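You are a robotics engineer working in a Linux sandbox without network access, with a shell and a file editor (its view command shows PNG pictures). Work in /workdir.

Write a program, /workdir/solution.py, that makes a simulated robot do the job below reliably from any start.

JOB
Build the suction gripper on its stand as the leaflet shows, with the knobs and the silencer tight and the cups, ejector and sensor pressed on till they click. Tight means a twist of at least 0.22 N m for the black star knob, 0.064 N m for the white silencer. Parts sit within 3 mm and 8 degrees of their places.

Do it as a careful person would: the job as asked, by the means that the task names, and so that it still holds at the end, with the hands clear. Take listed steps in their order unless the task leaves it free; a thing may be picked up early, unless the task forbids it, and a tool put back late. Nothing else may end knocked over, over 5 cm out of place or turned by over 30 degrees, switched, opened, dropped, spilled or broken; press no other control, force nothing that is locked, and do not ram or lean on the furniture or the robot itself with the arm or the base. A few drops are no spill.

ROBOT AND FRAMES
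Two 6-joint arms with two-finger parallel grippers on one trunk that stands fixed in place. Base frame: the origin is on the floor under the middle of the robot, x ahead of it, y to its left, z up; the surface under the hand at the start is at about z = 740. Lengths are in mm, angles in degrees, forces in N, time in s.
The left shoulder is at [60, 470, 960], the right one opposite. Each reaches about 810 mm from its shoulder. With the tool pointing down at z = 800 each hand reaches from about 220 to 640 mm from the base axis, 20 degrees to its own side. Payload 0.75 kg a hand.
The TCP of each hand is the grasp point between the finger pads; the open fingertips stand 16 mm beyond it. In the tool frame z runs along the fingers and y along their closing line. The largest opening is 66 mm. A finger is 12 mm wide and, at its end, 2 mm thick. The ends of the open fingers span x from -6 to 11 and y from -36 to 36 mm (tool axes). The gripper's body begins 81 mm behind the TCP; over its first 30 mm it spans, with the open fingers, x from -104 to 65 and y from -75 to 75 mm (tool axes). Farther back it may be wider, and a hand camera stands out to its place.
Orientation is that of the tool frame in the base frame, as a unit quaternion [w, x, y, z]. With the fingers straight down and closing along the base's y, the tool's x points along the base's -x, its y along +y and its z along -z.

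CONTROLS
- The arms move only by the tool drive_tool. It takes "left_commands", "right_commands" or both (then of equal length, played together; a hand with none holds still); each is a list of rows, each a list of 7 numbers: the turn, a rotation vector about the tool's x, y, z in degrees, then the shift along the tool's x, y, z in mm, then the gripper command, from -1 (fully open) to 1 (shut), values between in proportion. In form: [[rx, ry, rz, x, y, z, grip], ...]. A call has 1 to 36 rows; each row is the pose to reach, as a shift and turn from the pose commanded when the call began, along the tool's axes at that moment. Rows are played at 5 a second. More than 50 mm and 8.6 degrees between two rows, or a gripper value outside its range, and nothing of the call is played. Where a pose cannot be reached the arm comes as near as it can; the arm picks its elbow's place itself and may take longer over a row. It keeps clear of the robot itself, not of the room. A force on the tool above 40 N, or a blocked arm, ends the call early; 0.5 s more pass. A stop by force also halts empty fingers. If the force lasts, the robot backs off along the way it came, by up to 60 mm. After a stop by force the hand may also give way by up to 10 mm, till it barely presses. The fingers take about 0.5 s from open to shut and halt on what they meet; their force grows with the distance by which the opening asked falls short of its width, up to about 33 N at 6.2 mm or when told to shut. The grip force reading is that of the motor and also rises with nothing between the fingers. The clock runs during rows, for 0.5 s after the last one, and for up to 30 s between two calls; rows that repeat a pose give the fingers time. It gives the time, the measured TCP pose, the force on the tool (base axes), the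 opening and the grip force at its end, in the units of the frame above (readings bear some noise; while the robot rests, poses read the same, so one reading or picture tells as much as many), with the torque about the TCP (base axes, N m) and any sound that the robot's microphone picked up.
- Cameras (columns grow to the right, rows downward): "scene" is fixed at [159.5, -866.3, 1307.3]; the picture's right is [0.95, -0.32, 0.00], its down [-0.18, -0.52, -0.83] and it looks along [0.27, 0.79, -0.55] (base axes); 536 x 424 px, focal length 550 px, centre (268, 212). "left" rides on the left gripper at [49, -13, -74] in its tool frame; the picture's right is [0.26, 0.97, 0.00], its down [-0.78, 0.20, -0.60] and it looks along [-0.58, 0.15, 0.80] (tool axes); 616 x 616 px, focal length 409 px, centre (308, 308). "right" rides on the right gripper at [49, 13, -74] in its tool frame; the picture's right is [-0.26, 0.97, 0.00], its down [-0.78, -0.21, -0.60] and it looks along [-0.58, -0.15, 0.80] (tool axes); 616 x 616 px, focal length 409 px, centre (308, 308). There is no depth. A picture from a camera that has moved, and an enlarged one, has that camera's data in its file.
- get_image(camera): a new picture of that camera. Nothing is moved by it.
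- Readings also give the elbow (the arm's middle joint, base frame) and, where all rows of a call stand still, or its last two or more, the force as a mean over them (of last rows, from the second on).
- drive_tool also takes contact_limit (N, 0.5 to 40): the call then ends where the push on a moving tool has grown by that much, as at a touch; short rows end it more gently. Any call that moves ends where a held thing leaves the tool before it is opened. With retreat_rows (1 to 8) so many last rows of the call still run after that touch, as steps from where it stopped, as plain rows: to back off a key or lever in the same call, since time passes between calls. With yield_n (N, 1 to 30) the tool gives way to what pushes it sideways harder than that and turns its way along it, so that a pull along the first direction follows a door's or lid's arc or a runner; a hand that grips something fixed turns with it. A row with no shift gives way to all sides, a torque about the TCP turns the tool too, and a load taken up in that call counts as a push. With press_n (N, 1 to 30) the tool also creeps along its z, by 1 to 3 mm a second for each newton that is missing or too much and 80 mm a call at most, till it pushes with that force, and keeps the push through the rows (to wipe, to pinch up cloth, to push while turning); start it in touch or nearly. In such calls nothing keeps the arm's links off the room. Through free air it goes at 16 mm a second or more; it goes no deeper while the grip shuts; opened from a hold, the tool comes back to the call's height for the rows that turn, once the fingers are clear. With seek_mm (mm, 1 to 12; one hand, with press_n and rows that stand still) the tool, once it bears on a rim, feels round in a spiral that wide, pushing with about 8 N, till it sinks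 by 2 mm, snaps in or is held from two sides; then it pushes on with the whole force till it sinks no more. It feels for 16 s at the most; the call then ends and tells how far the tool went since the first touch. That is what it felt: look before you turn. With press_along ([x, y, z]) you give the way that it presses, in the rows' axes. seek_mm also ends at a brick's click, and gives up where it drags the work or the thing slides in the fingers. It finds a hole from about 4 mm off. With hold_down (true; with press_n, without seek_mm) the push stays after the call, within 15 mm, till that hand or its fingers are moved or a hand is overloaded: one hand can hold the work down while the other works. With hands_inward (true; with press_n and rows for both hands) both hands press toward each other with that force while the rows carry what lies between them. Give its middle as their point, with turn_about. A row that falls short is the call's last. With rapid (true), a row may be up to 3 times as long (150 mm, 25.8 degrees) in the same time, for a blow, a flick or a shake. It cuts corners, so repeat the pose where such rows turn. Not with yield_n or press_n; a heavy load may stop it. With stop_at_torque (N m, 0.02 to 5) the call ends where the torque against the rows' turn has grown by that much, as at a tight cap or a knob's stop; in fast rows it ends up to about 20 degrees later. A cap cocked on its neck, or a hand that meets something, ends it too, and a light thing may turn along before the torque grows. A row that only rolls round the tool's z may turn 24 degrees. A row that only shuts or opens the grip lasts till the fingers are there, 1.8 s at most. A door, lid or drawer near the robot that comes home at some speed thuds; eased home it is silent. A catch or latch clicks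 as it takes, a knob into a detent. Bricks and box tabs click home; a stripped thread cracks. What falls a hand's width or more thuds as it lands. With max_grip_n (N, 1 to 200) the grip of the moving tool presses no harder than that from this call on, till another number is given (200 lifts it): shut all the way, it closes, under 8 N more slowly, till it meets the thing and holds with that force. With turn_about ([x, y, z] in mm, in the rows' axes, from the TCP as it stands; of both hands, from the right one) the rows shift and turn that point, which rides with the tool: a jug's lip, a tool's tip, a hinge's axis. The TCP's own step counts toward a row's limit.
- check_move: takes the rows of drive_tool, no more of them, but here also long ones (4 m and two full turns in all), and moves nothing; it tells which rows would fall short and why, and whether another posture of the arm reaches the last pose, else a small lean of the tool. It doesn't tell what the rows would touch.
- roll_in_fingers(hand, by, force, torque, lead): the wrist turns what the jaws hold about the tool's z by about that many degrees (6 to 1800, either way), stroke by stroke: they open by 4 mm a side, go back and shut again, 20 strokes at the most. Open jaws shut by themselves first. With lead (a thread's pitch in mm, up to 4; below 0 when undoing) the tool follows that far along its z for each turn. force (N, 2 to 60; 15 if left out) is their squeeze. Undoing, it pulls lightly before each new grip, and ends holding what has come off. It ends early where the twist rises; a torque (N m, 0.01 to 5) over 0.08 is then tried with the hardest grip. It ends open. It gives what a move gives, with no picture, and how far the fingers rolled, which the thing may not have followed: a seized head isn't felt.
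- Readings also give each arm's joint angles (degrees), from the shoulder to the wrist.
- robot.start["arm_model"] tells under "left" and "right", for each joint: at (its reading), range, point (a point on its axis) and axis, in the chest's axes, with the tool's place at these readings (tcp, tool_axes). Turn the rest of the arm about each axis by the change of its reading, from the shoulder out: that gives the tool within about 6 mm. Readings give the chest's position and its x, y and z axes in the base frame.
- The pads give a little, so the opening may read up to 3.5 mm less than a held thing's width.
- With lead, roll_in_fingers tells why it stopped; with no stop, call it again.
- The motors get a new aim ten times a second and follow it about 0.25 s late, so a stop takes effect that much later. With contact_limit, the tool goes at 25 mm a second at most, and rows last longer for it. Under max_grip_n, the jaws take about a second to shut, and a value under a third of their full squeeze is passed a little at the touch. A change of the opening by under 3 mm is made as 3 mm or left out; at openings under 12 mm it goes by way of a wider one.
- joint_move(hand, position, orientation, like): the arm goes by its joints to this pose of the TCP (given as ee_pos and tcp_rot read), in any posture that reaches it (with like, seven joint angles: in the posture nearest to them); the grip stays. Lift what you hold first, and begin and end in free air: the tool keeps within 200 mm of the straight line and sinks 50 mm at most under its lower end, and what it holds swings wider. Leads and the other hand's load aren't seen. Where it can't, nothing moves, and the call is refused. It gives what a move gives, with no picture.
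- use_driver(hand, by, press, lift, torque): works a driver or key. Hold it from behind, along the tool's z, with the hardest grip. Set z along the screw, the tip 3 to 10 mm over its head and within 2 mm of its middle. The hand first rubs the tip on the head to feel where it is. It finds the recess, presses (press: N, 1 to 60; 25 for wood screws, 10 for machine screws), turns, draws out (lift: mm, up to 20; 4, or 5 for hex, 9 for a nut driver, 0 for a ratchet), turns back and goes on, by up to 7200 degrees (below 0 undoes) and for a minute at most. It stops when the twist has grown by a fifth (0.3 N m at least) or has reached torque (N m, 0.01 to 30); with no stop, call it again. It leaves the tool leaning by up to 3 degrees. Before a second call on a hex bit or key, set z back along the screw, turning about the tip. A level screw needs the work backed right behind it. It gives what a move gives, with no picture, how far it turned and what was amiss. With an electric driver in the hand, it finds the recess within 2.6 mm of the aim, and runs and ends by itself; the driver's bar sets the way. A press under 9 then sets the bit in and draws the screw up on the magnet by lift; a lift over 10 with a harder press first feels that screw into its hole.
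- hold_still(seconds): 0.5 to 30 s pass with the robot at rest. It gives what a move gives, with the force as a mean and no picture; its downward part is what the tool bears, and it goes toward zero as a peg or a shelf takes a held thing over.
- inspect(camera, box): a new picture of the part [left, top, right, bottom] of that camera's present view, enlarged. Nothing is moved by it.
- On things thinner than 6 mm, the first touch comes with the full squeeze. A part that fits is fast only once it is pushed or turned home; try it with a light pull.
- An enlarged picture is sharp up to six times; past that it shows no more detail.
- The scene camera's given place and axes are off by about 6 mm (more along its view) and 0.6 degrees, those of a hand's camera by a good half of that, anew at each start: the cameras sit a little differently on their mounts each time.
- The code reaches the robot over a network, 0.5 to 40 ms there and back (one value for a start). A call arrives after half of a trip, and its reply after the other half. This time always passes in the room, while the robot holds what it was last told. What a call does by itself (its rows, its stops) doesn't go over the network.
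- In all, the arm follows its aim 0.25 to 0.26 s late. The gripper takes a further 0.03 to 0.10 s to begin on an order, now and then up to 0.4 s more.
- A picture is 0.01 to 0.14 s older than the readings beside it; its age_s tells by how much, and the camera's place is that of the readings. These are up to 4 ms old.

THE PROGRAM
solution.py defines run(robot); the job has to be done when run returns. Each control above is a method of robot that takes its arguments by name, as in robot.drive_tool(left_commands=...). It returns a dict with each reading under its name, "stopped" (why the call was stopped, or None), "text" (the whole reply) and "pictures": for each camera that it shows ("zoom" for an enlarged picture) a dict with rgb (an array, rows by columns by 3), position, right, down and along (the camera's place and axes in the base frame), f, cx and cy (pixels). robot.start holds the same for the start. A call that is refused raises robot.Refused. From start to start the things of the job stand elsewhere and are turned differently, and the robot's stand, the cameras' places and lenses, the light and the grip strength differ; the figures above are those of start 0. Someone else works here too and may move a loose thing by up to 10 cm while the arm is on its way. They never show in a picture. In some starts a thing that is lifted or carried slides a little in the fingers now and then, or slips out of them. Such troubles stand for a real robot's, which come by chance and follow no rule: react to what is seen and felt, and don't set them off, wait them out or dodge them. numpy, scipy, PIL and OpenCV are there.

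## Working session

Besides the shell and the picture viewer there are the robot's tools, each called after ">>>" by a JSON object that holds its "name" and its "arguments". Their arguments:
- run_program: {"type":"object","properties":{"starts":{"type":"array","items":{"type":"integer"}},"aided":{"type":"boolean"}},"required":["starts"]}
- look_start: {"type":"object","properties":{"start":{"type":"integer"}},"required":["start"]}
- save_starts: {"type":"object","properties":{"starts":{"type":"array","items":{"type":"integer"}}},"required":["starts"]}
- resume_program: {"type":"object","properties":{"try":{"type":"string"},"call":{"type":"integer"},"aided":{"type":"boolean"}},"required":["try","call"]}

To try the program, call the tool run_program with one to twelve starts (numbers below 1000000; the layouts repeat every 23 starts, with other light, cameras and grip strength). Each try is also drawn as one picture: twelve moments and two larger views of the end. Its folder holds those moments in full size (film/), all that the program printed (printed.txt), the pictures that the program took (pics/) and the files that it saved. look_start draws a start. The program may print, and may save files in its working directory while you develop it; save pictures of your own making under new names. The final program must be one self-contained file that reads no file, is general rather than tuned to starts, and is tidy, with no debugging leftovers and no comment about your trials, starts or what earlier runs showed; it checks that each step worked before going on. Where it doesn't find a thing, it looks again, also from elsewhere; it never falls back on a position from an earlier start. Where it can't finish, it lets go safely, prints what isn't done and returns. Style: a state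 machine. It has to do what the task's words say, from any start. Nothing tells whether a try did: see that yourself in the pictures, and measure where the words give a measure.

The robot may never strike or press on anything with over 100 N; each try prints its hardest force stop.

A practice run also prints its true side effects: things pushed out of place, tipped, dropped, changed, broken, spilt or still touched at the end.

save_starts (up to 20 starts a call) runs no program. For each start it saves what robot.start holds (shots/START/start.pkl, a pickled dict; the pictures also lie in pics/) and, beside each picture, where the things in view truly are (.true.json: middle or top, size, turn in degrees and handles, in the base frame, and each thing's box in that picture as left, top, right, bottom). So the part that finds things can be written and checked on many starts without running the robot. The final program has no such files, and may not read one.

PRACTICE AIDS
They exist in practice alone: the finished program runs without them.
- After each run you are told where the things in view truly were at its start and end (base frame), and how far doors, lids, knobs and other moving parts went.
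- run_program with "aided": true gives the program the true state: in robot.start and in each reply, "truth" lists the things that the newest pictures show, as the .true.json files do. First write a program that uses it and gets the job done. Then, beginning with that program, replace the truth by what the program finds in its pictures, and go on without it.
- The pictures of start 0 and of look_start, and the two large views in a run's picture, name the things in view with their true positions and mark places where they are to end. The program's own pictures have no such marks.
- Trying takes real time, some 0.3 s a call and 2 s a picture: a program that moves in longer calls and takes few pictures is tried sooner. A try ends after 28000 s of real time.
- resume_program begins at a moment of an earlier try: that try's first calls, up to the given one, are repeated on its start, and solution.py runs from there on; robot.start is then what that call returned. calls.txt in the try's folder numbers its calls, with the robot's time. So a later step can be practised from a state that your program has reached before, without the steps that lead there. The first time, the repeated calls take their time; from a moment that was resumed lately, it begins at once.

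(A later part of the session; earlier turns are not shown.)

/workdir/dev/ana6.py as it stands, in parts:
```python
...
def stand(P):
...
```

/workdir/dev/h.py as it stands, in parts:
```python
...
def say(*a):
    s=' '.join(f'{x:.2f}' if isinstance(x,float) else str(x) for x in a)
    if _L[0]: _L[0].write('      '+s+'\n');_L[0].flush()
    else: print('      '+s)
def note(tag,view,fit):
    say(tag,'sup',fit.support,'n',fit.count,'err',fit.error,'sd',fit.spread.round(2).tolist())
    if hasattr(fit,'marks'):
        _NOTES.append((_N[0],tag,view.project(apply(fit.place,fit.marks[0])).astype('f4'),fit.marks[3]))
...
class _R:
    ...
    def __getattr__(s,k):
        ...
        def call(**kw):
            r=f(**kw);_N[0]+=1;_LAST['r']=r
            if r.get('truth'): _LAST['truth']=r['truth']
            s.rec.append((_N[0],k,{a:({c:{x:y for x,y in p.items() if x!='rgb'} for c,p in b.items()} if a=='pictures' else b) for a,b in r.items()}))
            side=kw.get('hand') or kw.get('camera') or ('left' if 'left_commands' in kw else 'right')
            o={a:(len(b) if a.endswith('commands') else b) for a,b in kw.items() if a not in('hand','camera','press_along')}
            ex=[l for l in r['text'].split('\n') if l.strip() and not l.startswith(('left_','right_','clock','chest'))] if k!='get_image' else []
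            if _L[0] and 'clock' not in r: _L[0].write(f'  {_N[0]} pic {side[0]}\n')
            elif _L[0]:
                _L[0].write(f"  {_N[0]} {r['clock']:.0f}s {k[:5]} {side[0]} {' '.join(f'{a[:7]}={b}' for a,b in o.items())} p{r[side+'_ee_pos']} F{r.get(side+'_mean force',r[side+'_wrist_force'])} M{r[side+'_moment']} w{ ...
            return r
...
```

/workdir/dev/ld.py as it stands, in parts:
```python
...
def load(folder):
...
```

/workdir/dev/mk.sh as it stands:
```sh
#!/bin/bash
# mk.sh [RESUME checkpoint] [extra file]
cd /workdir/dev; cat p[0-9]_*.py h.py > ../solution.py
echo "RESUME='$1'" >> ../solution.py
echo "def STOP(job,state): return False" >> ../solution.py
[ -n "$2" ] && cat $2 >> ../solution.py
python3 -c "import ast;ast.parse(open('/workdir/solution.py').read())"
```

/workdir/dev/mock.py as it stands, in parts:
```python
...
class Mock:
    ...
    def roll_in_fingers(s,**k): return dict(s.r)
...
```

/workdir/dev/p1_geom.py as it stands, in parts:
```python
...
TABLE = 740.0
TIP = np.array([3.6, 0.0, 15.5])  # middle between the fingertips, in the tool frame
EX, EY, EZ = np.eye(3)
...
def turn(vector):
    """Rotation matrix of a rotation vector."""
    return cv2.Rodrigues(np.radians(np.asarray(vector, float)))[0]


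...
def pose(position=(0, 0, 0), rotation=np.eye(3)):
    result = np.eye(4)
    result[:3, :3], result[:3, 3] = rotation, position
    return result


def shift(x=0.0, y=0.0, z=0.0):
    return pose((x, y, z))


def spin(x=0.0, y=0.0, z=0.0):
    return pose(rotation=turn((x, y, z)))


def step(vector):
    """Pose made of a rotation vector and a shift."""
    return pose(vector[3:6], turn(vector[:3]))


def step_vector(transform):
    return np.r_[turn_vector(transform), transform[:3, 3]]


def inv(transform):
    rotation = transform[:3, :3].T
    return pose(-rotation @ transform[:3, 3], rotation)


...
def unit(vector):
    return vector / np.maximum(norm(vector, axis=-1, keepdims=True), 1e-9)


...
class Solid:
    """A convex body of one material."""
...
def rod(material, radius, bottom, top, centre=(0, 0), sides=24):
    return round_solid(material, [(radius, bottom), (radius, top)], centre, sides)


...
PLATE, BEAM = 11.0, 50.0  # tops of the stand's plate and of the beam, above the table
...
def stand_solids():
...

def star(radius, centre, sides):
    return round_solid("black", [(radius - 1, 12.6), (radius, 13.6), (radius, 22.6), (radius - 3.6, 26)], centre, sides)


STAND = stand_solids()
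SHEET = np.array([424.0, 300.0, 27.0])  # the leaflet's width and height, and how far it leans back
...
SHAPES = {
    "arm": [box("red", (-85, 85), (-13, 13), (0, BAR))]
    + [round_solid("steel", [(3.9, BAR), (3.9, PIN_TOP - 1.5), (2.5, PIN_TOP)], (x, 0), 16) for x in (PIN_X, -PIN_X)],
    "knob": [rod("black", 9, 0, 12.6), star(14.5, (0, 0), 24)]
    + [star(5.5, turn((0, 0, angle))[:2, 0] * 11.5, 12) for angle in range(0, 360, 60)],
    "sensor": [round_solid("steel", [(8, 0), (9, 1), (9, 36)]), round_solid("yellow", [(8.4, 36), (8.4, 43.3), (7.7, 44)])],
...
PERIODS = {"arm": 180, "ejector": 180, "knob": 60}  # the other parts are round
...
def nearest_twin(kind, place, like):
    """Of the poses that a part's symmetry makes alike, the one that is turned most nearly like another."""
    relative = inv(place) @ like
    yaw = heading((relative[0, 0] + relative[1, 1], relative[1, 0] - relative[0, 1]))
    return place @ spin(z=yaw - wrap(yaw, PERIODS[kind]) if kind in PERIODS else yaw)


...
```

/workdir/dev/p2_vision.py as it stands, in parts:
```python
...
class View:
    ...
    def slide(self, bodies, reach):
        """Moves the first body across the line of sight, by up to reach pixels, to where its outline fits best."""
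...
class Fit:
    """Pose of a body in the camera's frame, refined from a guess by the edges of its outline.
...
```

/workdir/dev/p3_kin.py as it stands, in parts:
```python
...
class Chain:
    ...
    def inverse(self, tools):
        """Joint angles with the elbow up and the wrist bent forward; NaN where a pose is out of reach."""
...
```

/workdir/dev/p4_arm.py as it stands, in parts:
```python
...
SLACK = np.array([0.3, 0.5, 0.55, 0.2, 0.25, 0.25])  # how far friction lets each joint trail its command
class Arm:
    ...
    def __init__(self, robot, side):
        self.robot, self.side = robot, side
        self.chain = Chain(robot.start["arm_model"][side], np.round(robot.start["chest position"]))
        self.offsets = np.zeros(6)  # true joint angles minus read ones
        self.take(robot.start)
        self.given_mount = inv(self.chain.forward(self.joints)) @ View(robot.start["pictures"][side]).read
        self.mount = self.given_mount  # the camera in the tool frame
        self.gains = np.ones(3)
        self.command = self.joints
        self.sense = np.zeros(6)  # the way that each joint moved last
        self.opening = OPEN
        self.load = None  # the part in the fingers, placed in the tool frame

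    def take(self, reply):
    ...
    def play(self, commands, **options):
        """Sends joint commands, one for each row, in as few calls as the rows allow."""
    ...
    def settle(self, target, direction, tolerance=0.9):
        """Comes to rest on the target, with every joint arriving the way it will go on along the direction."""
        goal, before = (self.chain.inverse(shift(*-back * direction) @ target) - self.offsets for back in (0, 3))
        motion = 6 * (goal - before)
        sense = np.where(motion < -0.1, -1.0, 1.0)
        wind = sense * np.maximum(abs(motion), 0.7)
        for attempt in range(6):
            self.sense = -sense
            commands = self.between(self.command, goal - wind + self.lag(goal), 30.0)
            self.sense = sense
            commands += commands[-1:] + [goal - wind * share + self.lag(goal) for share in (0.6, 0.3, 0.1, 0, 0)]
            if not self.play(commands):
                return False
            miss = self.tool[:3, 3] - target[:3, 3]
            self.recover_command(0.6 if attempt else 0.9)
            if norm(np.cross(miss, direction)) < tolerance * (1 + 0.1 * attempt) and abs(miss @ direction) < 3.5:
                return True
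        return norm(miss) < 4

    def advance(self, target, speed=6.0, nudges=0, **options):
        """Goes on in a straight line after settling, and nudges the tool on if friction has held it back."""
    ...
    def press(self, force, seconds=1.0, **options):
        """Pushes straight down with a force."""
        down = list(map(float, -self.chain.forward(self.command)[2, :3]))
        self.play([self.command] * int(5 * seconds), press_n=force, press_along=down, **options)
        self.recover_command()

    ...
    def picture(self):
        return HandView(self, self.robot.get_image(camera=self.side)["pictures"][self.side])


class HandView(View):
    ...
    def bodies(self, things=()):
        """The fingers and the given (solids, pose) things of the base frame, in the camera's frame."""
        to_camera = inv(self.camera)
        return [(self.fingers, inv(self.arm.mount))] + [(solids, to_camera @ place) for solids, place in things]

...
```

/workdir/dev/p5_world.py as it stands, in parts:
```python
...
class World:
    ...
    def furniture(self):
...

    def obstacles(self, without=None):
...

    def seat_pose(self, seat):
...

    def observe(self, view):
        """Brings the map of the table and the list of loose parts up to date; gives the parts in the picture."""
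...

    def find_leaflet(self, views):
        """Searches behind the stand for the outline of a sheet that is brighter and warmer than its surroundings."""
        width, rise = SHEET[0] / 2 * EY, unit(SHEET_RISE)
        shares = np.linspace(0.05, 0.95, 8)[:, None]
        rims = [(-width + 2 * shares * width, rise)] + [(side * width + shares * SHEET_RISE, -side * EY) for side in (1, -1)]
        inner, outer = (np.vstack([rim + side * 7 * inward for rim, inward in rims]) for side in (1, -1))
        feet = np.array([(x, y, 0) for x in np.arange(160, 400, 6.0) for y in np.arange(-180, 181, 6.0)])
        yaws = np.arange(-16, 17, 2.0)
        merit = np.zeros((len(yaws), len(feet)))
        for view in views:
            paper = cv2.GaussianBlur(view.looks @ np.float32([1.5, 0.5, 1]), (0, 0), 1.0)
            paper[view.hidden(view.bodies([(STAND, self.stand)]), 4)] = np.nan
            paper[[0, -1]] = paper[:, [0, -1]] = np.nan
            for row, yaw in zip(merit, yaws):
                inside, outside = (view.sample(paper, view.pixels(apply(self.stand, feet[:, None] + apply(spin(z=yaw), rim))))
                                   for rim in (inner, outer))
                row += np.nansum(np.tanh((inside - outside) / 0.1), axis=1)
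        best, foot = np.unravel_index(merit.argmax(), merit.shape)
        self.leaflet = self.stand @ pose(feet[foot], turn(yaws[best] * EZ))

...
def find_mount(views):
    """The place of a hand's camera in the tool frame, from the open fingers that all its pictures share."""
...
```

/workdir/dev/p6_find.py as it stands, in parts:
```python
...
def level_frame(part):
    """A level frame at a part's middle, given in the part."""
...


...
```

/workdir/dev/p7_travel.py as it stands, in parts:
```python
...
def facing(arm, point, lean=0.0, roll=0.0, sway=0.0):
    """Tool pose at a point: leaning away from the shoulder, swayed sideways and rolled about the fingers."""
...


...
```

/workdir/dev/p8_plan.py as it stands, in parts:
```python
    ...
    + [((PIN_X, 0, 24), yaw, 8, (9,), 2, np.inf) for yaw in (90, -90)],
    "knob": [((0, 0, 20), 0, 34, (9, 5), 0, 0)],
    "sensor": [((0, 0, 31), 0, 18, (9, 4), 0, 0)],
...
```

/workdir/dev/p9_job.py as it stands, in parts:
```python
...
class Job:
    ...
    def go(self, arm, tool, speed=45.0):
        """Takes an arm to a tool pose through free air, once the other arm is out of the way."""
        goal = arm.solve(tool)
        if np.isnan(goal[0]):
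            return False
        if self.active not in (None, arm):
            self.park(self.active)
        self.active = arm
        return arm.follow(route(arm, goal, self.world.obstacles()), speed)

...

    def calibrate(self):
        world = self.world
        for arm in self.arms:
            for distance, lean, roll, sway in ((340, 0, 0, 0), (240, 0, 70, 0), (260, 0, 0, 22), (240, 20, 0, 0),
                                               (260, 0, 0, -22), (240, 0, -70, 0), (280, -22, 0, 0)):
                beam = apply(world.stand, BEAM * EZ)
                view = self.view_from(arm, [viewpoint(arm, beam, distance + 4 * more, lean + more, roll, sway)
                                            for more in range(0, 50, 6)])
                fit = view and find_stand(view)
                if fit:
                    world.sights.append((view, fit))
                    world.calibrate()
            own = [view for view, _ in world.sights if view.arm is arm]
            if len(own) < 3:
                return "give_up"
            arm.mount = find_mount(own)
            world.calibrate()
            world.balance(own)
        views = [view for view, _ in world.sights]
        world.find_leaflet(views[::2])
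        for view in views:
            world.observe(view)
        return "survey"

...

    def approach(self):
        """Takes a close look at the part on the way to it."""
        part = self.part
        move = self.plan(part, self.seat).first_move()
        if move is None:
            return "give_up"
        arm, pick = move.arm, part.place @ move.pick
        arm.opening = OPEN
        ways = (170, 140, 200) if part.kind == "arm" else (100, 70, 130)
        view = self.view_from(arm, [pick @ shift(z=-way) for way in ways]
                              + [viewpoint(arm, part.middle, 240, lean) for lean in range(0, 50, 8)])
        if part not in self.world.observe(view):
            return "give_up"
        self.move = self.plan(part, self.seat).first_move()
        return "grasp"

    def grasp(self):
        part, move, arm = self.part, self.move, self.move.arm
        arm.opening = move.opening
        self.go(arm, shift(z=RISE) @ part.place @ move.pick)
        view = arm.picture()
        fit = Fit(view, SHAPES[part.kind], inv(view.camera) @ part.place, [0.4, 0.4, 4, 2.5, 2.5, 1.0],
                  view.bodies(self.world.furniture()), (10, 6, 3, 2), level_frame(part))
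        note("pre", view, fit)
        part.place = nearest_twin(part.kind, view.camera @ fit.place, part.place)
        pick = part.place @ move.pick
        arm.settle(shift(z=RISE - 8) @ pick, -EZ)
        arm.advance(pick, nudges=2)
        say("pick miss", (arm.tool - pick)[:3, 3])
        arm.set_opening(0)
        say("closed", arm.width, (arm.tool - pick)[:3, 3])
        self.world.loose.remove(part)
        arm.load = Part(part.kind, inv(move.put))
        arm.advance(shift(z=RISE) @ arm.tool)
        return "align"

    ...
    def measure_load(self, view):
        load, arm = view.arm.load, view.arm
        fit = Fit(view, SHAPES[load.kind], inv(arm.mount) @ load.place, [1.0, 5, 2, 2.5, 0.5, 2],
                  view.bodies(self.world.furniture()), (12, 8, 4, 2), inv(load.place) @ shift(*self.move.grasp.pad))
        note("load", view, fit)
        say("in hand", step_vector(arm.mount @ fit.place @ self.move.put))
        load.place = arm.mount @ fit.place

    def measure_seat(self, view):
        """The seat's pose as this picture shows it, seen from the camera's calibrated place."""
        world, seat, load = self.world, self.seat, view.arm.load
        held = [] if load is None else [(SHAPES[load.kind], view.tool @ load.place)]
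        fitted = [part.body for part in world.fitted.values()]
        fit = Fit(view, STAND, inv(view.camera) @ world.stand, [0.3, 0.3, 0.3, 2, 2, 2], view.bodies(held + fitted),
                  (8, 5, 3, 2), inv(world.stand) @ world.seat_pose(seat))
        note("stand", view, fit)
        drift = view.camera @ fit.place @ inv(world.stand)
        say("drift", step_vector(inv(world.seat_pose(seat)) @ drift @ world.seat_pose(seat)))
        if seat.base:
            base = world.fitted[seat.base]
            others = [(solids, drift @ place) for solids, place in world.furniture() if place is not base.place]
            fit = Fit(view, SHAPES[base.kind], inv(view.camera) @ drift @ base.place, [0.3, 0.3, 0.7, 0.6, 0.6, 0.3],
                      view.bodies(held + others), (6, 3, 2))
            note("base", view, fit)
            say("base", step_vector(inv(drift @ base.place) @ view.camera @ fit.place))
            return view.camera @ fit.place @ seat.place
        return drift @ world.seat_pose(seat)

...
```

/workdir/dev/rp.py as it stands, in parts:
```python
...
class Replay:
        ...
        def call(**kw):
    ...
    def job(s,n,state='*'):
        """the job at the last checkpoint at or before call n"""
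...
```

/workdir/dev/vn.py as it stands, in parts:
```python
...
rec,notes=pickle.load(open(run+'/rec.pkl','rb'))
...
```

View /workdir/m.png

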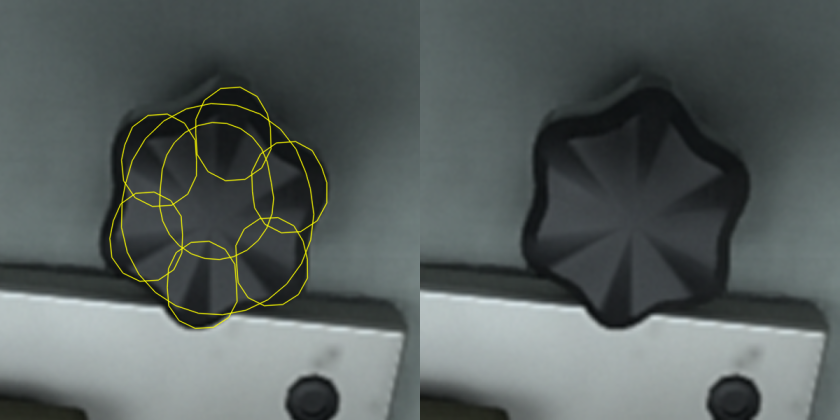

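```bash
cd /workdir/dev
python3 - <<'E'
p='p1_geom.py';s=open(p).read()
a=s.index('def star(');b=s.index('STAND = stand_solids()')
s=s[:a]+'''def lobe(middle):
    """A sixth of a star knob's head."""
    rim = [(turn((0, 0, middle + angle))[:2, 0], 15.4 + 1.6 * np.cos(np.radians(6 * angle))) for angle in (-30, -11, -5, 0, 5, 11, 30)]
    corners = [(*way * (radius - less), z) for way, radius in rim for less, z in ((1, 12.6), (0, 13.6), (0, 22.6), (3.6, 26))]
    return Solid("black", corners + [(0, 0, 12.6), (0, 0, 26)])


'''+s[b:]
s=s.replace('''    "knob": [rod("black", 9, 0, 12.6), star(14.5, (0, 0), 24)]
    + [star(5.5, turn((0, 0, angle))[:2, 0] * 11.5, 12) for angle in range(0, 360, 60)],''','''    "knob": [rod("black", 9, 0, 12.6)] + [lobe(angle) for angle in range(0, 360, 60)],''')
open(p,'w').write(s)

p='p2_vision.py';s=open(p).read()
s+='''

def track(view, solids, guess, spread, others, axes=np.eye(4), reach=8.0, variants=(np.eye(4),)):
    """The best fit of a body within reach (in mm) of a guess, or of variants of it given in the frame `axes`."""
    fits = []
    for variant in variants:
        start = guess @ axes @ variant @ inv(axes)
        slid, _ = view.slide([(solids, start), *others], reach * view.f / (guess @ axes)[2, 3])
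        for begin in (slid, start) if variant is variants[0] else (slid,):
            fits.append(Fit(view, solids, guess, spread, others, (9, 5, 3, 2), axes, begin))
            if fits[-1].support > 0.88 and len(variants) == 1:
                return fits[-1]
    return max(fits, key=lambda fit: fit.support - 0.2 * min(fit.error, 2))
'''
open(p,'w').write(s)

p='p5_world.py';s=open(p).read()
a=s.index('    def calibrate(self):');b=s.index('    def find_leaflet')
s=s[:a]+'''    def calibrate(self):
        """Finds the stand's place and the arms' joint offsets and camera mounts that explain all pictures of the stand."""
        arms = list(dict.fromkeys(view.arm for view, _ in self.sights))
        noise = np.diag(np.square([0.08, 0.08, 0.08, 0.4, 0.4, 0.4]))
        weights = [np.linalg.inv(np.linalg.cholesky(np.linalg.inv(fit.information) + noise)) for _, fit in self.sights]
        first, beam = self.stand, shift(z=BEAM)

        def errors(values):
            self.stand, priors = first @ pose((*values[:2], 0), turn(values[2] * EZ)), [values[:3] / 100]
            for arm, (offsets, change) in zip(arms, values[3:].reshape(-1, 2, 6)):
                arm.offsets, arm.mount = offsets, shift(*TIP) @ step(change) @ shift(*-TIP) @ arm.seen_mount
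                priors += [offsets / 3, change / 0.4]
            misses = [weight @ step_vector(inv(view.camera @ fit.place @ beam) @ self.stand @ beam)
                      for (view, fit), weight in zip(self.sights, weights)]
            return np.concatenate(misses + priors)

        start = np.concatenate([np.zeros(3)] + [np.r_[arm.offsets, np.zeros(6)] for arm in arms])
        errors(least_squares(errors, start, loss="soft_l1", f_scale=2, xtol=1e-4).x)

'''+s[b:]
open(p,'w').write(s)

p='p4_arm.py';s=open(p).read()
s=s.replace("self.mount = self.given_mount  # the camera in the tool frame","self.mount = self.seen_mount = self.given_mount  # the camera in the tool frame")
s=s.replace("for share in (0.6, 0.3, 0.1, 0, 0)]","for share in (0.6, 0.3, 0.1, 0, 0, 0)]")
open(p,'w').write(s)

p='p9_job.py';s=open(p).read()
s=s.replace("arm.mount = find_mount(own)","arm.seen_mount = find_mount(own)")
s=s.replace("self.world.obstacles()), speed)","self.world.obstacles()), speed, rest=5)")
s=s.replace('''        if part not in self.world.observe(view):
            return "give_up"
''','''        self.world.observe(view)
        if not self.sight_part(view, 10.0):
            return "give_up"
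''')
a=s.index('        view = arm.picture()\n        fit = Fit(view, SHAPES[part.kind]');b=s.index('        pick = part.place @ move.pick\n        arm.settle')
s=s[:a]+'''        if not self.sight_part(arm.picture(), 5.0):
            return "give_up"
'''+s[b:]
s=s.replace('''    def approach(self):''','''    def sight_part(self, view, reach):
        """Refines the place of the chosen part by a close picture."""
        part = self.part
        turns = [spin(z=yaw) for yaw in ((0, 20, -20) if part.kind == "knob" and reach > 5 else (0,))]
        fit = track(view, SHAPES[part.kind], inv(view.camera) @ part.place, [0.4, 0.4, 10, 6, 6, 1.5],
                    view.bodies(self.world.furniture()), level_frame(part), reach, turns)
        note("part", view, fit)
        if fit.support < 0.55:
            return False
        say("moved", step_vector(inv(part.place @ level_frame(part)) @ view.camera @ fit.place @ level_frame(part)))
        place = view.camera @ fit.place
        part.place = place if part.kind in PERIODS else nearest_twin(part.kind, place, part.place)
        return True

    def approach(self):''')
s=s.replace('''        fit = Fit(view, STAND, inv(view.camera) @ world.stand, [0.3, 0.3, 0.3, 2, 2, 2], view.bodies(held + fitted),
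                  (8, 5, 3, 2), inv(world.stand) @ world.seat_pose(seat))''','''        fit = track(view, STAND, inv(view.camera) @ world.stand, [0.3, 0.3, 0.3, 2, 2, 1.5], view.bodies(held + fitted),
                    inv(world.stand) @ world.seat_pose(seat), 6.0)''')
s=s.replace('''        fit = Fit(view, SHAPES[load.kind], inv(arm.mount) @ load.place, [1.0, 5, 2, 2.5, 0.5, 2],
                  view.bodies(self.world.furniture()), (12, 8, 4, 2), inv(load.place) @ shift(*self.move.grasp.pad))''','''        fit = track(view, SHAPES[load.kind], inv(arm.mount) @ load.place, [1.0, 5, 2, 2.5, 0.5, 2],
                    view.bodies(self.world.furniture()), inv(load.place) @ shift(*self.move.grasp.pad), 5.0)''')
open(p,'w').write(s)
p='p8_plan.py';s=open(p).read()
s=s.replace('"knob": [((0, 0, 20), 0, 34,','"knob": [((0, 0, 20), 0, 34,')
open(p,'w').write(s)
E
cat > x1.py <<'E'
def fasten(self):
    arm=self.move.arm
    if self.part.kind!='knob': return 'release'
    arm.press(4,1.0);say('pressed',(arm.tool-self.target)[:3,3])
    for k in range(2):
        arm.take(self.robot.roll_in_fingers(hand=arm.side,by=720,force=15,torque=0.3,lead=1.25));say('rolled',(arm.tool-self.target)[:3,3]);arm.picture()
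    return 'stop'
def insert(self):
    arm=self.move.arm
    arm.advance(shift(z=self.seat.entry-6)@self.target,4.0);say('entry',(arm.tool-self.target)[:3,3])
    if self.part.kind!='knob':
        arm.advance(self.target,4.0,nudges=1);say('insert miss',(arm.tool-self.target)[:3,3])
    arm.picture();return 'fasten'
Job.fasten=fasten;Job.insert=insert
E
sed -i "s/and not l.startswith(('left_','right_','clock','chest'))/and not l.startswith(('left_','right_','clock','chest','left joints allow','right joints allow'))/" h.py
./mk.sh "" x1.py; python3 mock.py 0 | tail -3
```

```text
give_up 16 0 cpu 3
ok calls 9 rows 168 pics 7
```

>>> {"name": "run_program", "arguments": {"starts": [0], "aided": true}}

```text
start 0: the program ran to its end; ended at 315 s after 99 calls; force stops 0; side effects: sg arm0 is still touched; picture: runs/019_start0/film.png
truly, at the start (base frame, mm): green spring middle [282.0, 51.0, 751.0], turned 8.0 degrees; red cross arm middle [293.0, 291.0, 769.0], turned 178.0 degrees; red cross arm middle [439.0, -327.0, 769.0], turned 88.0 degrees; green spring middle [383.0, 207.0, 751.0], turned 109.0 degrees; green spring middle [352.0, -380.0, 751.0], turned -180.0 degrees; brass collar middle [672.0, 312.0, 746.0], turned -124.0 degrees; brass collar middle [404.0, 397.0, 746.0], turned -12.0 degrees; brass collar middle [458.0, -387.0, 746.0], turned -145.0 degrees; green spring middle [515.0, -47.0, 751.0], turned -8.0 degrees; brass collar middle [618.0, -192.0, 746.0], turned 17.0 degrees; blue suction cup middle [454.0, 236.0, 754.0], turned -178.0 degrees; blue suction cup middle [556.0, 267.0, 754.0], turned 123.0 degrees; black star knob middle [454.0, 178.0, 753.0], turned 115.0 degrees; blue suction cup middle [335.0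, -439.0, 754.0], turned 33.0 degrees; blue suction cup middle [280.0, -285.0, 754.0], turned 65.0 degrees; grey vacuum ejector middle [536.0, 193.0, 751.0], turned -45.0 degrees
truly, at the end (base frame, mm): green spring middle [282.0, 51.0, 751.0], turned 8.0 degrees; red cross arm middle [384.0, 58.0, 807.0], turned 38.0 degrees; red cross arm middle [398.0, -129.0, 819.0], turned 90.0 degrees; green spring middle [352.0, -380.0, 751.0], turned -180.0 degrees; brass collar middle [672.0, 312.0, 746.0], turned -124.0 degrees; brass collar middle [458.0, -387.0, 746.0], turned -145.0 degrees; green spring middle [515.0, -47.0, 751.0], turned -8.0 degrees; brass collar middle [618.0, -192.0, 746.0], turned 17.0 degrees; black star knob middle [306.0, 185.0, 753.0], turned 178.0 degrees; blue suction cup middle [335.0, -439.0, 754.0], turned 33.0 degrees; blue suction cup middle [280.0, -285.0, 754.0], turned 65.0 degrees; grey vacuum ejector middle [536.0, 193.0, 751.0], turned -45.0 degrees; black star knob middle [544.0, 25.0, 753.0], turned 152.0 degrees; white silencer middle [673.0, -275.0, 749.0], turned -42.0 degrees; part sensor middle [536.0, -208.0, 749.0], turned 41.0 degrees; gripper beam middle [400.0, -19.0, 784.0], turned -90.0 degrees
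stop 99 2 cpu 42
```

```bash
cd /workdir && sed -n '/^choose/,$p' runs/019_start0/log.txt | grep -v ' pic ' | sed 's/ sd \[.*//; s/ M\[[^]]*\]//' | cut -c1-300
```

```text
choose  @42
approach right cross arm @42
  43 136s drive l left_co=10 p[294.4, 471.0, 1078.3] F[5.7, -0.6, 5.7] w66.0 g0.0  
  44 139s drive r right_c=15 p[443.7, -328.8, 929.1] F[-7.85, -3.52, -0.69] w66.0 g0.0  
      part sup 0.98 n 161 err 0.28
      moved [ 0.   0.   0.   0.1 -0.   0. ]
grasp right cross arm @45
      move right lean 0 w 26 40 pad [ 2.5  0.  11.5] cost 2.12 seated True at [ 443.2 -324.9  769. ]
  46 143s drive r right_c=11 p[441.5, -328.7, 787.5] F[1.55, 0.51, 3.13] w40.0 g0.0  
      part sup 0.97 n 341 err 0.23
      moved [-0.   0.2  0.   0.8  0.3  0.7]
  48 145s drive r right_c=9 p[442.5, -329.9, 780.6] F[1.51, -0.47, 3.13] w40.0 g0.1  
  49 147s drive r right_c=5 p[446.2, -329.2, 762.9] F[-6.5, -2.1, 2.6] w40.0 g0.0  
  50 148s drive r right_c=3 p[445.4, -329.3, 760.9] F[-5.5, -3.3, 2.9] w40.0 g0.0  
      pick miss [2.3 0.3 0.2]
  51 149s drive r right_c=2 p[445.4, -329.6, 760.7] F[-6.44, -2.85, 3.32] w25.3 g32.8  
      closed 25.30 [ 2.3  0.  -0. ]
  52 151s drive r right_c=6 p[442.6, -331.0, 785.6] F[2.8, 0.3, -7.6] w25.3 g33.1  
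align right cross arm @52
  53 155s drive r right_c=17 p[404.3, -134.8, 841.9] F[1.28, 0.45, 1.62] w25.3 g33.3  
      load sup 0.97 n 416 err 0.27
      in hand [-0.2 -0.7  0.1  2.6  0.   5.3]
      stand sup 0.87 n 230 err 0.40
      drift [ 0.1 -0.   0.  -1.3 -0.1  0.1]
  55 158s drive r right_c=10 p[406.7, -135.6, 848.0] F[1.62, 0.51, 0.92] w25.3 g32.8  
  56 160s drive r right_c=9 p[405.6, -134.0, 847.6] F[1.4, 0.23, 1.48] w25.3 g33.3  
      hover miss [-0.2 -0.3  0.2]
insert right cross arm @56
  57 161s drive r right_c=5 p[405.7, -133.1, 833.6] F[1.5, 1.0, 0.6] w25.3 g32.7  
      entry [-0.1  0.6 18.2]
  58 163s drive r right_c=6 p[406.0, -133.0, 816.5] F[0.0, 1.1, 4.4] w25.3 g32.8  
  59 164s drive r right_c=3 p[406.1, -133.0, 816.5] F[1.9, 1.8, 7.2] w25.3 g33.2  
      insert miss [0.3 0.7 1.1]
fasten right cross arm @60
release right cross arm @60
  61 166s drive r right_c=2 p[405.8, -132.4, 816.6] F[1.79, 1.96, 0.42] w35.4 g0.1  
  62 168s drive r right_c=7 p[405.7, -131.7, 848.1] F[-0.5, 0.2, -5.3] w35.4 g0.0  
choose right cross arm @62
approach left cross arm @62
  63 172s drive r right_c=18 p[282.1, -470.6, 1078.7] F[5.4, 1.5, 3.1] w35.4 g0.2  
  64 178s drive l left_co=27 p[298.0, 291.2, 924.6] F[0.26, 0.21, 2.71] w66.0 g0.0  
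      part sup 0.98 n 170 err 0.27
      moved [ 0.  -0.   0.  -0.   0.7  1.3]
grasp left cross arm @65
      move left lean 0 w 26 40 pad [ 2.5  0.  11.5] cost 2.15 seated True at [290.5 292.9 772.7]
  66 182s drive l left_co=10 p[291.6, 284.7, 791.0] F[1.73, -0.87, 2.57] w40.0 g0.1  
      part sup 0.97 n 336 err 0.24
      moved [ 0.2  0.  -0.   0.6 -0.2 -0.7]
  68 184s drive l left_co=9 p[292.3, 285.1, 781.9] F[1.71, -1.13, 2.96] w40.0 g0.1  
  69 186s drive l left_co=5 p[292.2, 285.7, 761.7] F[2.3, -0.1, 3.0] w40.0 g0.0  
      pick miss [0.6 0.4 0. ]
  70 187s drive l left_co=2 p[292.1, 285.8, 761.6] F[1.29, -0.71, 4.45] w25.3 g33.3  
      closed 25.30 [ 0.5  0.5 -0.1]
  71 189s drive l left_co=6 p[292.3, 285.8, 789.5] F[-2.0, -0.4, -8.7] w25.3 g33.5  
align left cross arm @71
  72 195s drive l left_co=31 p[399.8, 86.4, 841.0] F[1.25, -0.75, 1.49] w25.3 g32.9  
      load sup 0.96 n 420 err 0.24
      in hand [ 0.   0.1 -0.3 -1.7  0.6  0.7]
      stand sup 0.91 n 288 err 0.52
      drift [ 0.1 -0.4 -0.1  0.6 -0.3  0.1]
  74 198s drive l left_co=10 p[399.5, 84.6, 839.6] F[0.72, -0.07, 0.89] w25.3 g33.0  
      hover miss [-0.2 -0.1 -1.1]
insert left cross arm @74
  75 199s drive l left_co=4 p[399.0, 82.4, 834.1] F[2.4, -3.0, 11.4] w25.3 g33.0  
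      entry [-0.5 -2.4 25.3]
  76 202s drive l left_co=8 p[402.9, 78.4, 833.0] F[-2.2, 0.7, 23.1] w25.5 g32.7  
  77 203s drive l left_co=3 p[403.8, 78.2, 830.6] F[-0.9, 0.1, 25.4] w25.5 g33.0  
      insert miss [ 4.5 -6.4 21.6]
fasten left cross arm @78
release left cross arm @78
  79 204s drive l left_co=2 p[399.0, 83.8, 808.3] F[-0.87, 0.61, 10.8] w35.4 g0.1  
  80 206s drive l left_co=7 p[398.5, 83.2, 841.3] F[-1.4, 0.6, -6.3] w35.4 g0.1  
choose left cross arm @80
approach left star knob @80
  81 212s drive l left_co=28 p[451.6, 175.1, 866.5] F[7.3, -6.63, -2.42] w66.0 g0.1  
      part sup 0.63 n 40 err 0.52
      moved [ 0.   0.  -0.1  0.7 -1.9  0.2]
grasp left star knob @82
      move left lean 0 w 34 48 pad [0.  0.  6.5] cost 0.04 seated True at [451.8 180.8 753.4]
  83 216s drive l left_co=8 p[453.4, 174.7, 793.1] F[1.49, -1.26, 2.95] w48.0 g0.1  
      part sup 0.57 n 55 err 0.70
      moved [ 0.  -0.   0.4  0.4  0.1  1. ]
  85 218s drive l left_co=9 p[452.5, 174.2, 787.0] F[2.07, 0.1, 3.09] w48.0 g0.1  
  86 220s drive l left_co=5 p[452.3, 173.7, 768.2] F[1.9, -1.7, 2.2] w48.0 g0.0  
  87 221s drive l left_co=3 p[452.0, 173.6, 765.7] F[0.5, -1.3, 2.9] w48.0 g0.0  
      pick miss [-0.6 -0.4 -0.9]
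  88 222s drive l left_co=2 p[452.0, 174.0, 765.4] F[1.04, -0.98, 3.69] w33.0 g33.3  
      closed 33.00 [-0.6 -0.  -1.2]
  89 224s drive l left_co=6 p[451.9, 173.7, 792.9] F[-0.7, 0.4, -4.0] w33.0 g32.9  
align left star knob @89
  90 229s drive l left_co=22 p[398.8, 86.0, 848.5] F[1.79, -1.24, 2.88] w33.0 g33.1  
      load sup 0.65 n 60 err 0.60
      in hand [-0.3 -1.2  0.9  2.  -0.3 -2.9]
      stand sup 0.92 n 190 err 0.43
      drift [0.2 0.  0.  0.9 0.4 0.3]
  92 232s drive l left_co=12 p[400.6, 85.1, 845.6] F[1.54, -1.02, 2.48] w33.0 g33.5  
      hover miss [0.  0.6 1.6]
insert left star knob @92
  93 234s drive l left_co=5 p[402.6, 83.3, 843.9] F[-3.5, 4.4, 17.2] w33.0 g33.0  
      entry [ 2.1 -1.3 21.9]
fasten left star knob @94
  95 235s drive l left_co=5 press_n=4 p[401.5, 84.2, 844.1] F[-2.58, 3.39, 8.24] w33.0 g33.1  
      pressed [ 1.  -0.4 22.1]
  96 283s roll_ l by=720 force=15 torque=0.3 lead=1.25 p[398.8, 72.3, 824.7] F[0.5, -2.37, 1.31] w11.9 g13.1 the grip shut on nothing fingers rolled: 140.0 | strokes: 2 | stopped: the grip shut on nothing
      rolled [ -1.5 -12.3   2.8]
  98 315s roll_ l by=720 force=15 torque=0.3 lead=1.25 p[396.6, 71.4, 823.8] F[5.8, -6.2, 2.0] w11.9 g13.8 the arm has no room for the strokes fingers rolled: 3.0 | strokes: 3 | stopped: the arm has no room for the strokes
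      rolled [ -3.7 -13.    1.8]
```

```bash
cd /workdir && python3 dev/vn.py 019 s=430 54 60r:180,130,420,370 73 73r:180,130,420,370 78r:180,130,420,370 91:150,100,450,400; cat > dev/t28.py <<'E'
from rp import *
R=Replay('019')
for n in (47,54,60,67,73,78):
    print(n,[(t['name'][-4:],t['centre'],t['yaw'],t['tilt']) for t in R.rec[n][1]['truth'] if 'cross' in t['name'] or 'beam' in t['name']])
E
cd dev; python3 t28.py
```

```text
47 [(' arm', [293.0, 291.0, 769.0], 178.0, 0), (' arm', [439.0, -327.0, 769.0], 88.0, 0)]
54 [(' arm', [293.0, 291.0, 769.0], 178.0, 0), (' arm', [397.0, -131.0, 844.0], 90.0, 1)]
60 [(' arm', [293.0, 291.0, 769.0], 178.0, 0), (' arm', [398.0, -130.0, 819.0], 90.0, 0)]
67 [(' arm', [293.0, 291.0, 769.0], 178.0, 0), (' arm', [398.0, -130.0, 819.0], 90.0, 0)]
73 [(' arm', [399.0, 91.0, 850.0], -90.0, 0), (' arm', [398.0, -130.0, 819.0], 90.0, 0)]
78 [(' arm', [404.0, 83.0, 843.0], -90.0, 4), (' arm', [398.0, -130.0, 819.0], 90.0, 0)]
```

View /workdir/m.png

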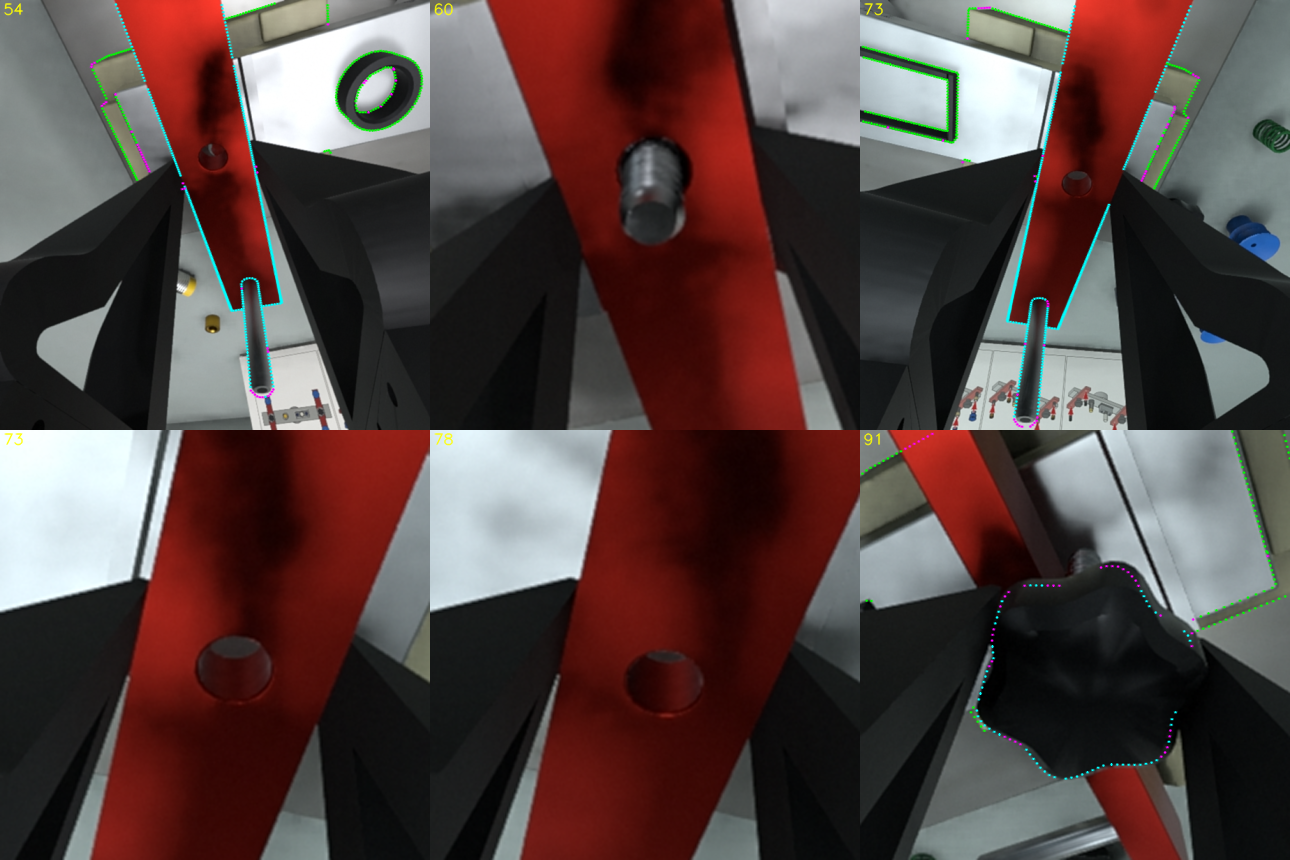

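```bash
cd /workdir/dev && cat > x2.py <<'E'
def adv(self,start,target,mode):
    change=step_vector(inv(start)@target);shares=np.linspace(0,1,5)
    path=self.chain.inverse(np.array([start@step(change*s) for s in shares]))-self.offsets
    motion=path[-1]-path[0];c=self.command.copy()
    if mode==1: c=c-np.where(abs(motion)<0.25,self.sense*SLACK*0.7,0)
    self.play([c+p-path[0] for p in path[1:]]+[c+motion]*2)
    return motion
def choose(self):
    rng=np.random.default_rng(1);out=[]
    for arm in self.arms[::-1]:
      for r in (300,370,430,490,540,585):
        side=np.sign(arm.chain.shoulder[1]);P=arm.chain.shoulder+turn(-side*rng.uniform(10,45)*EZ)[:,0]*r;P[2]=TABLE+150
        T=facing(arm,P,0,rng.uniform(-70,70))
        for mode in (0,1,2):
            self.go(arm,shift(z=28)@T@shift(*rng.uniform(-3,3,3)));n=_N[0]
            arm.settle(shift(z=20)@T,-EZ);n=_N[0]-n;q0=arm.joints;a=(arm.tool-T)[:3,3]-20*EZ;s0=arm.sense.copy()
            if mode==2: arm.advance(T);m=0*q0
            else: m=adv(arm,shift(z=20)@T,T,mode)
            b=(arm.tool-T)[:3,3];q1=arm.joints;arm.play([arm.command]*8);c=(arm.tool-T)[:3,3]
            rad=unit((P-arm.chain.shoulder)*(1,1,0));B=np.array([rad,np.cross(EZ,rad),EZ])
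            print(arm.side[0],r,mode,n,B@a,B@b,B@c,'m',m[:5].round(2).tolist(),'e',(q1-q0-m)[:5].round(2).tolist(),file=open('out.txt','a'))
    return 'stop'
Job.choose=choose
E
./mk.sh /workdir/runs/019_start0/ck_42_choose.pkl x2.py; sed -n 40,44p ../runs/019_start0/calls.txt
```

```text
40 127.5 s get_image
41 131.8 s drive_tool
42 131.8 s get_image
43 135.8 s drive_tool
44 139.3 s drive_tool
```

>>> {"name": "resume_program", "arguments": {"try": "019_start0", "call": 42}}

```text
start 0: the program ran to its end; ended at 500 s after 165 calls; force stops 0; side effects: none; picture: runs/020_start0/film.png
truly, at the start (base frame, mm): green spring middle [282.0, 51.0, 751.0], turned 8.0 degrees; red cross arm middle [293.0, 291.0, 769.0], turned 178.0 degrees; red cross arm middle [439.0, -327.0, 769.0], turned 88.0 degrees; green spring middle [383.0, 207.0, 751.0], turned 109.0 degrees; green spring middle [352.0, -380.0, 751.0], turned -180.0 degrees; brass collar middle [672.0, 312.0, 746.0], turned -124.0 degrees; brass collar middle [404.0, 397.0, 746.0], turned -12.0 degrees; brass collar middle [458.0, -387.0, 746.0], turned -145.0 degrees; green spring middle [515.0, -47.0, 751.0], turned -8.0 degrees; brass collar middle [618.0, -192.0, 746.0], turned 17.0 degrees; blue suction cup middle [454.0, 236.0, 754.0], turned -178.0 degrees; blue suction cup middle [556.0, 267.0, 754.0], turned 123.0 degrees; black star knob middle [454.0, 178.0, 753.0], turned 115.0 degrees; blue suction cup middle [335.0, -439.0, 754.0], turned 33.0 degrees; blue suction cup middle [280.0, -285.0, 754.0], turned 65.0 degrees; grey vacuum ejector middle [536.0, 193.0, 751.0], turned -45.0 degrees
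truly, at the end (base frame, mm): green spring middle [282.0, 51.0, 751.0], turned 8.0 degrees; red cross arm middle [293.0, 291.0, 769.0], turned 178.0 degrees; red cross arm middle [439.0, -327.0, 769.0], turned 88.0 degrees; green spring middle [383.0, 207.0, 751.0], turned 109.0 degrees; green spring middle [352.0, -380.0, 751.0], turned -180.0 degrees; brass collar middle [672.0, 312.0, 746.0], turned -124.0 degrees; brass collar middle [404.0, 397.0, 746.0], turned -12.0 degrees; brass collar middle [458.0, -387.0, 746.0], turned -145.0 degrees; green spring middle [515.0, -47.0, 751.0], turned -8.0 degrees; brass collar middle [618.0, -192.0, 746.0], turned 17.0 degrees; blue suction cup middle [454.0, 236.0, 754.0], turned -178.0 degrees; blue suction cup middle [556.0, 267.0, 754.0], turned 123.0 degrees; black star knob middle [454.0, 178.0, 753.0], turned 115.0 degrees; blue suction cup middle [335.0, -439.0, 754.0], turned 33.0 degrees; blue suction cup middle [280.0, -285.0, 754.0], turned 65.0 degrees; grey vacuum ejector middle [536.0, 193.0, 751.0], turned -45.0 degrees
stop 207 0 cpu 2
```

```bash
cd /workdir; sort -k3,3n -s runs/020_start0/out.txt | sed 's/  */ /g'
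```

```text
r 300 0 2 [-0.2 0.1 0.8] [-0.3 0.4 0.4] [-0.6 0.4 0. ] m [0.0, 2.22, 1.91, 0.0, -4.12] e [-0.01, 0.26, -0.23, 0.12, 0.37]
r 370 0 1 [-0.6 0.3 -1.6] [-0.1 0.8 -1.4] [-0.3 0.9 -1.8] m [0.0, 1.85, 1.77, -0.0, -3.61] e [0.12, 0.1, -0.16, -0.11, 0.07]
r 430 0 1 [ 0.3 -0.2 -1.2] [ 0.1 0.2 -0.4] [-0.2 0.3 -0.9] m [0.0, 1.55, 1.76, 0.0, -3.3] e [0.05, -0.1, -0.0, 0.01, 0.11]
r 490 0 3 [-0.6 0.2 -1.8] [0.2 0.4 1.2] [-0. 0.5 0.7] m [0.0, 1.22, 1.92, 0.0, -3.14] e [0.02, -0.2, -0.27, 0.01, 0.21]
r 540 0 2 [ 0.3 -0.8 -1.5] [ 0. 0.2 -0.3] [-0.2 0.4 -0.8] m [0.0, 0.79, 2.43, 0.0, -3.22] e [0.06, -0.14, 0.02, 0.11, 0.08]
r 585 0 2 [ 0.8 0.6 -0.4] [ 1.1 0.5 -0.6] [ 1.1 0.7 -0.3] m [0.0, -2.01, 7.8, -0.0, -5.79] e [-0.03, 0.09, -0.12, 0.05, 0.12]
l 300 0 3 [-0.3 -0.4 -0. ] [-0.8 -1.5 0.4] [-1.2 -1.6 0. ] m [0.0, 2.22, 1.91, -0.0, -4.12] e [0.04, -0.2, 0.15, 0.31, -0.06]
l 370 0 2 [0.3 0.2 0.2] [-0.2 0.4 0.7] [-0.6 0.3 0.3] m [0.0, 1.85, 1.76, -0.0, -3.61] e [-0.06, -0.2, 0.17, 0.06, -0.09]
l 430 0 2 [-0.6 -0.4 -0.1] [ 0.8 -1.5 0.7] [ 0.5 -1.6 0.3] m [0.0, 1.55, 1.76, 0.0, -3.3] e [-0.03, 0.08, -0.28, 0.41, 0.01]
l 490 0 2 [-0.6 -0.6 -0.3] [-0.3 -0.2 -0.1] [-0.6 -0.3 -0.6] m [0.0, 1.22, 1.92, -0.0, -3.13] e [-0.03, 0.05, -0.13, -0.03, 0.08]
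l 540 0 2 [-0.3 -0.2 -3. ] [-0.4 -0. -0.2] [-0.5 -0.2 -1. ] m [0.0, 0.79, 2.43, 0.0, -3.22] e [0.02, -0.33, 0.05, -0.08, 0.02]
l 585 0 4 [-0.7 0.6 -1.7] [-1. 0.3 -1.9] [-0.9 0.2 -1.4] m [0.0, -1.97, 7.72, 0.0, -5.75] e [0.02, -0.39, 0.82, 0.02, -0.43]
r 300 1 1 [-0.2 -0.2 -1.6] [-0.3 0. -1.7] [-0.7 0.1 -2.1] m [0.0, 2.22, 1.91, 0.0, -4.12] e [0.03, 0.01, 0.02, 0.02, -0.03]
r 370 1 1 [-0.6 -0.1 -1.8] [-0.4 0. -0.4] [-0.7 0.1 -0.8] m [0.0, 1.85, 1.77, -0.0, -3.61] e [0.08, -0.14, -0.11, -0.13, 0.14]
r 430 1 1 [ 0.6 0.1 -0.8] [ 0.5 0.1 -0.5] [ 0.2 0.1 -0.9] m [0.0, 1.55, 1.76, 0.0, -3.3] e [-0.01, -0.04, 0.01, 0.01, 0.04]
r 490 1 1 [-0.5 -0.1 -2.5] [-0.7 -0. -3.2] [-1. 0.1 -3.7] m [0.0, 1.22, 1.92, 0.0, -3.14] e [0.0, 0.03, 0.1, 0.01, -0.13]
r 540 1 1 [ 0.5 0.2 -1.2] [ 0.9 0.3 -1.1] [ 0.9 0.4 -2.2] m [0.0, 0.79, 2.43, 0.0, -3.22] e [0.01, 0.1, -0.2, 0.0, 0.1]
r 585 1 1 [ 0.7 -0.3 1.7] [ 1.1 -0.2 1.8] [ 1. -0.2 2. ] m [0.0, -2.01, 7.8, -0.0, -5.79] e [0.01, -0.14, 0.28, -0.0, -0.14]
l 300 1 1 [ 0.7 -0.1 -0.6] [ 0.5 -0.2 -0.1] [ 0.1 -0.3 -0.5] m [0.0, 2.22, 1.91, -0.0, -4.12] e [0.08, -0.08, -0.03, -0.11, 0.11]
l 370 1 1 [ 0.6 0.6 -0.9] [ 1.1 0.6 -0.8] [ 0.7 0.5 -1.2] m [0.0, 1.85, 1.76, -0.0, -3.61] e [-0.03, 0.08, -0.13, 0.06, 0.05]
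l 430 1 1 [-0.2 -0. -2.5] [-0.1 0.3 -1.7] [-0.5 0.2 -2.2] m [0.0, 1.55, 1.76, 0.0, -3.3] e [-0.04, 0.05, -0.24, -0.0, 0.3]
l 490 1 1 [ 0.2 -0.1 -1.6] [ 0.3 0.1 -1.4] [-0. 0. -1.9] m [0.0, 1.22, 1.92, -0.0, -3.13] e [-0.06, 0.0, -0.05, 0.08, 0.03]
l 540 1 2 [ 0.4 -0.3 -0.1] [ 0.5 -0.3 -1. ] [ 0.3 -0.3 -1.4] m [0.0, 0.79, 2.43, 0.0, -3.22] e [0.01, 0.19, -0.16, -0.04, 0.14]
l 585 1 2 [-0.1 0.4 3. ] [ 0. 0.4 -0.5] [-0.1 0.3 -0.2] m [0.0, -1.97, 7.72, 0.0, -5.75] e [-0.01, 0.2, 0.26, 0.03, -0.35]
r 300 2 1 [ 0.5 0.2 -1.3] [-0. 0.1 0.4] [-0.4 0.1 0.1] m [0.0, -0.0, 0.0, 0.0, 0.0] e [-0.04, 2.23, 1.51, 0.02, -3.26]
r 370 2 1 [-0.4 -0.2 -2.3] [ 0.3 -0.4 0.9] [-0. -0.4 0.5] m [0.0, 0.0, 0.0, 0.0, 0.0] e [-0.04, 1.89, 1.02, 0.03, -2.56]
r 430 2 1 [ 0.1 0. -1.1] [ 0.2 -0.1 0.2] [-0.1 -0.1 -0.3] m [0.0, 0.0, 0.0, 0.0, 0.0] e [-0.04, 1.77, 1.15, 0.04, -2.43]
r 490 2 1 [-0.5 0.1 -3.4] [0.3 0.2 0.1] [-0.1 0.2 -0.4] m [0.0, 0.0, 0.0, 0.0, 0.0] e [0.04, 1.11, 1.4, -0.05, -2.61]
r 540 2 1 [0.7 0.2 0.5] [-1.5 -1.3 -3.1] [-1.6 -1.2 -3.3] m [0.0, 0.0, 0.0, 0.0, 0.0] e [-0.02, 0.93, 2.85, -0.38, -3.15]
r 585 2 5 [-0.3 -0.4 -1. ] [ 0.3 -0.4 3.9] [ 0.2 -0.3 4. ] m [0.0, 0.0, 0.0, 0.0, 0.0] e [0.05, -1.66, 6.16, -0.13, -4.7]
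l 300 2 1 [ 0.2 -0.6 -0.8] [-0.3 -0.7 -0.2] [-0.6 -0.7 -0.5] m [0.0, -0.0, 0.0, -0.0, 0.0] e [0.08, 2.01, 2.02, -0.1, -4.14]
l 370 2 1 [-0.4 -0.5 -2. ] [ 0.1 -0.8 0.9] [-0.2 -0.7 0.5] m [0.0, 0.0, 0.0, -0.0, 0.0] e [0.0, 1.4, 1.77, 0.08, -3.63]
l 430 2 4 [-0.5 -0.1 -0.7] [0.7 0. 1.2] [0.3 0.1 0.8] m [0.0, 0.0, 0.0, -0.0, 0.0] e [0.0, 1.61, 1.27, -0.04, -2.89]
l 490 2 1 [-0.7 0.6 -1.7] [-0.5 0.8 0.6] [-0.7 0.8 0.1] m [0.0, 0.0, 0.0, -0.0, 0.0] e [-0.01, 1.12, 1.61, -0.04, -2.74]
l 540 2 2 [-0.7 0.3 -0.8] [ 0.5 -1.2 0.9] [ 0.6 -1.2 0.5] m [0.0, 0.0, 0.0, -0.0, 0.0] e [-0.01, 1.21, 1.34, 0.47, -2.35]
l 585 2 2 [-0.1 0.8 -1.8] [-0.7 0.8 0.4] [-0.7 0.8 0.8] m [0.0, 0.0, 0.0, -0.0, 0.0] e [-0.01, -1.8, 6.94, 0.02, -5.14]
```

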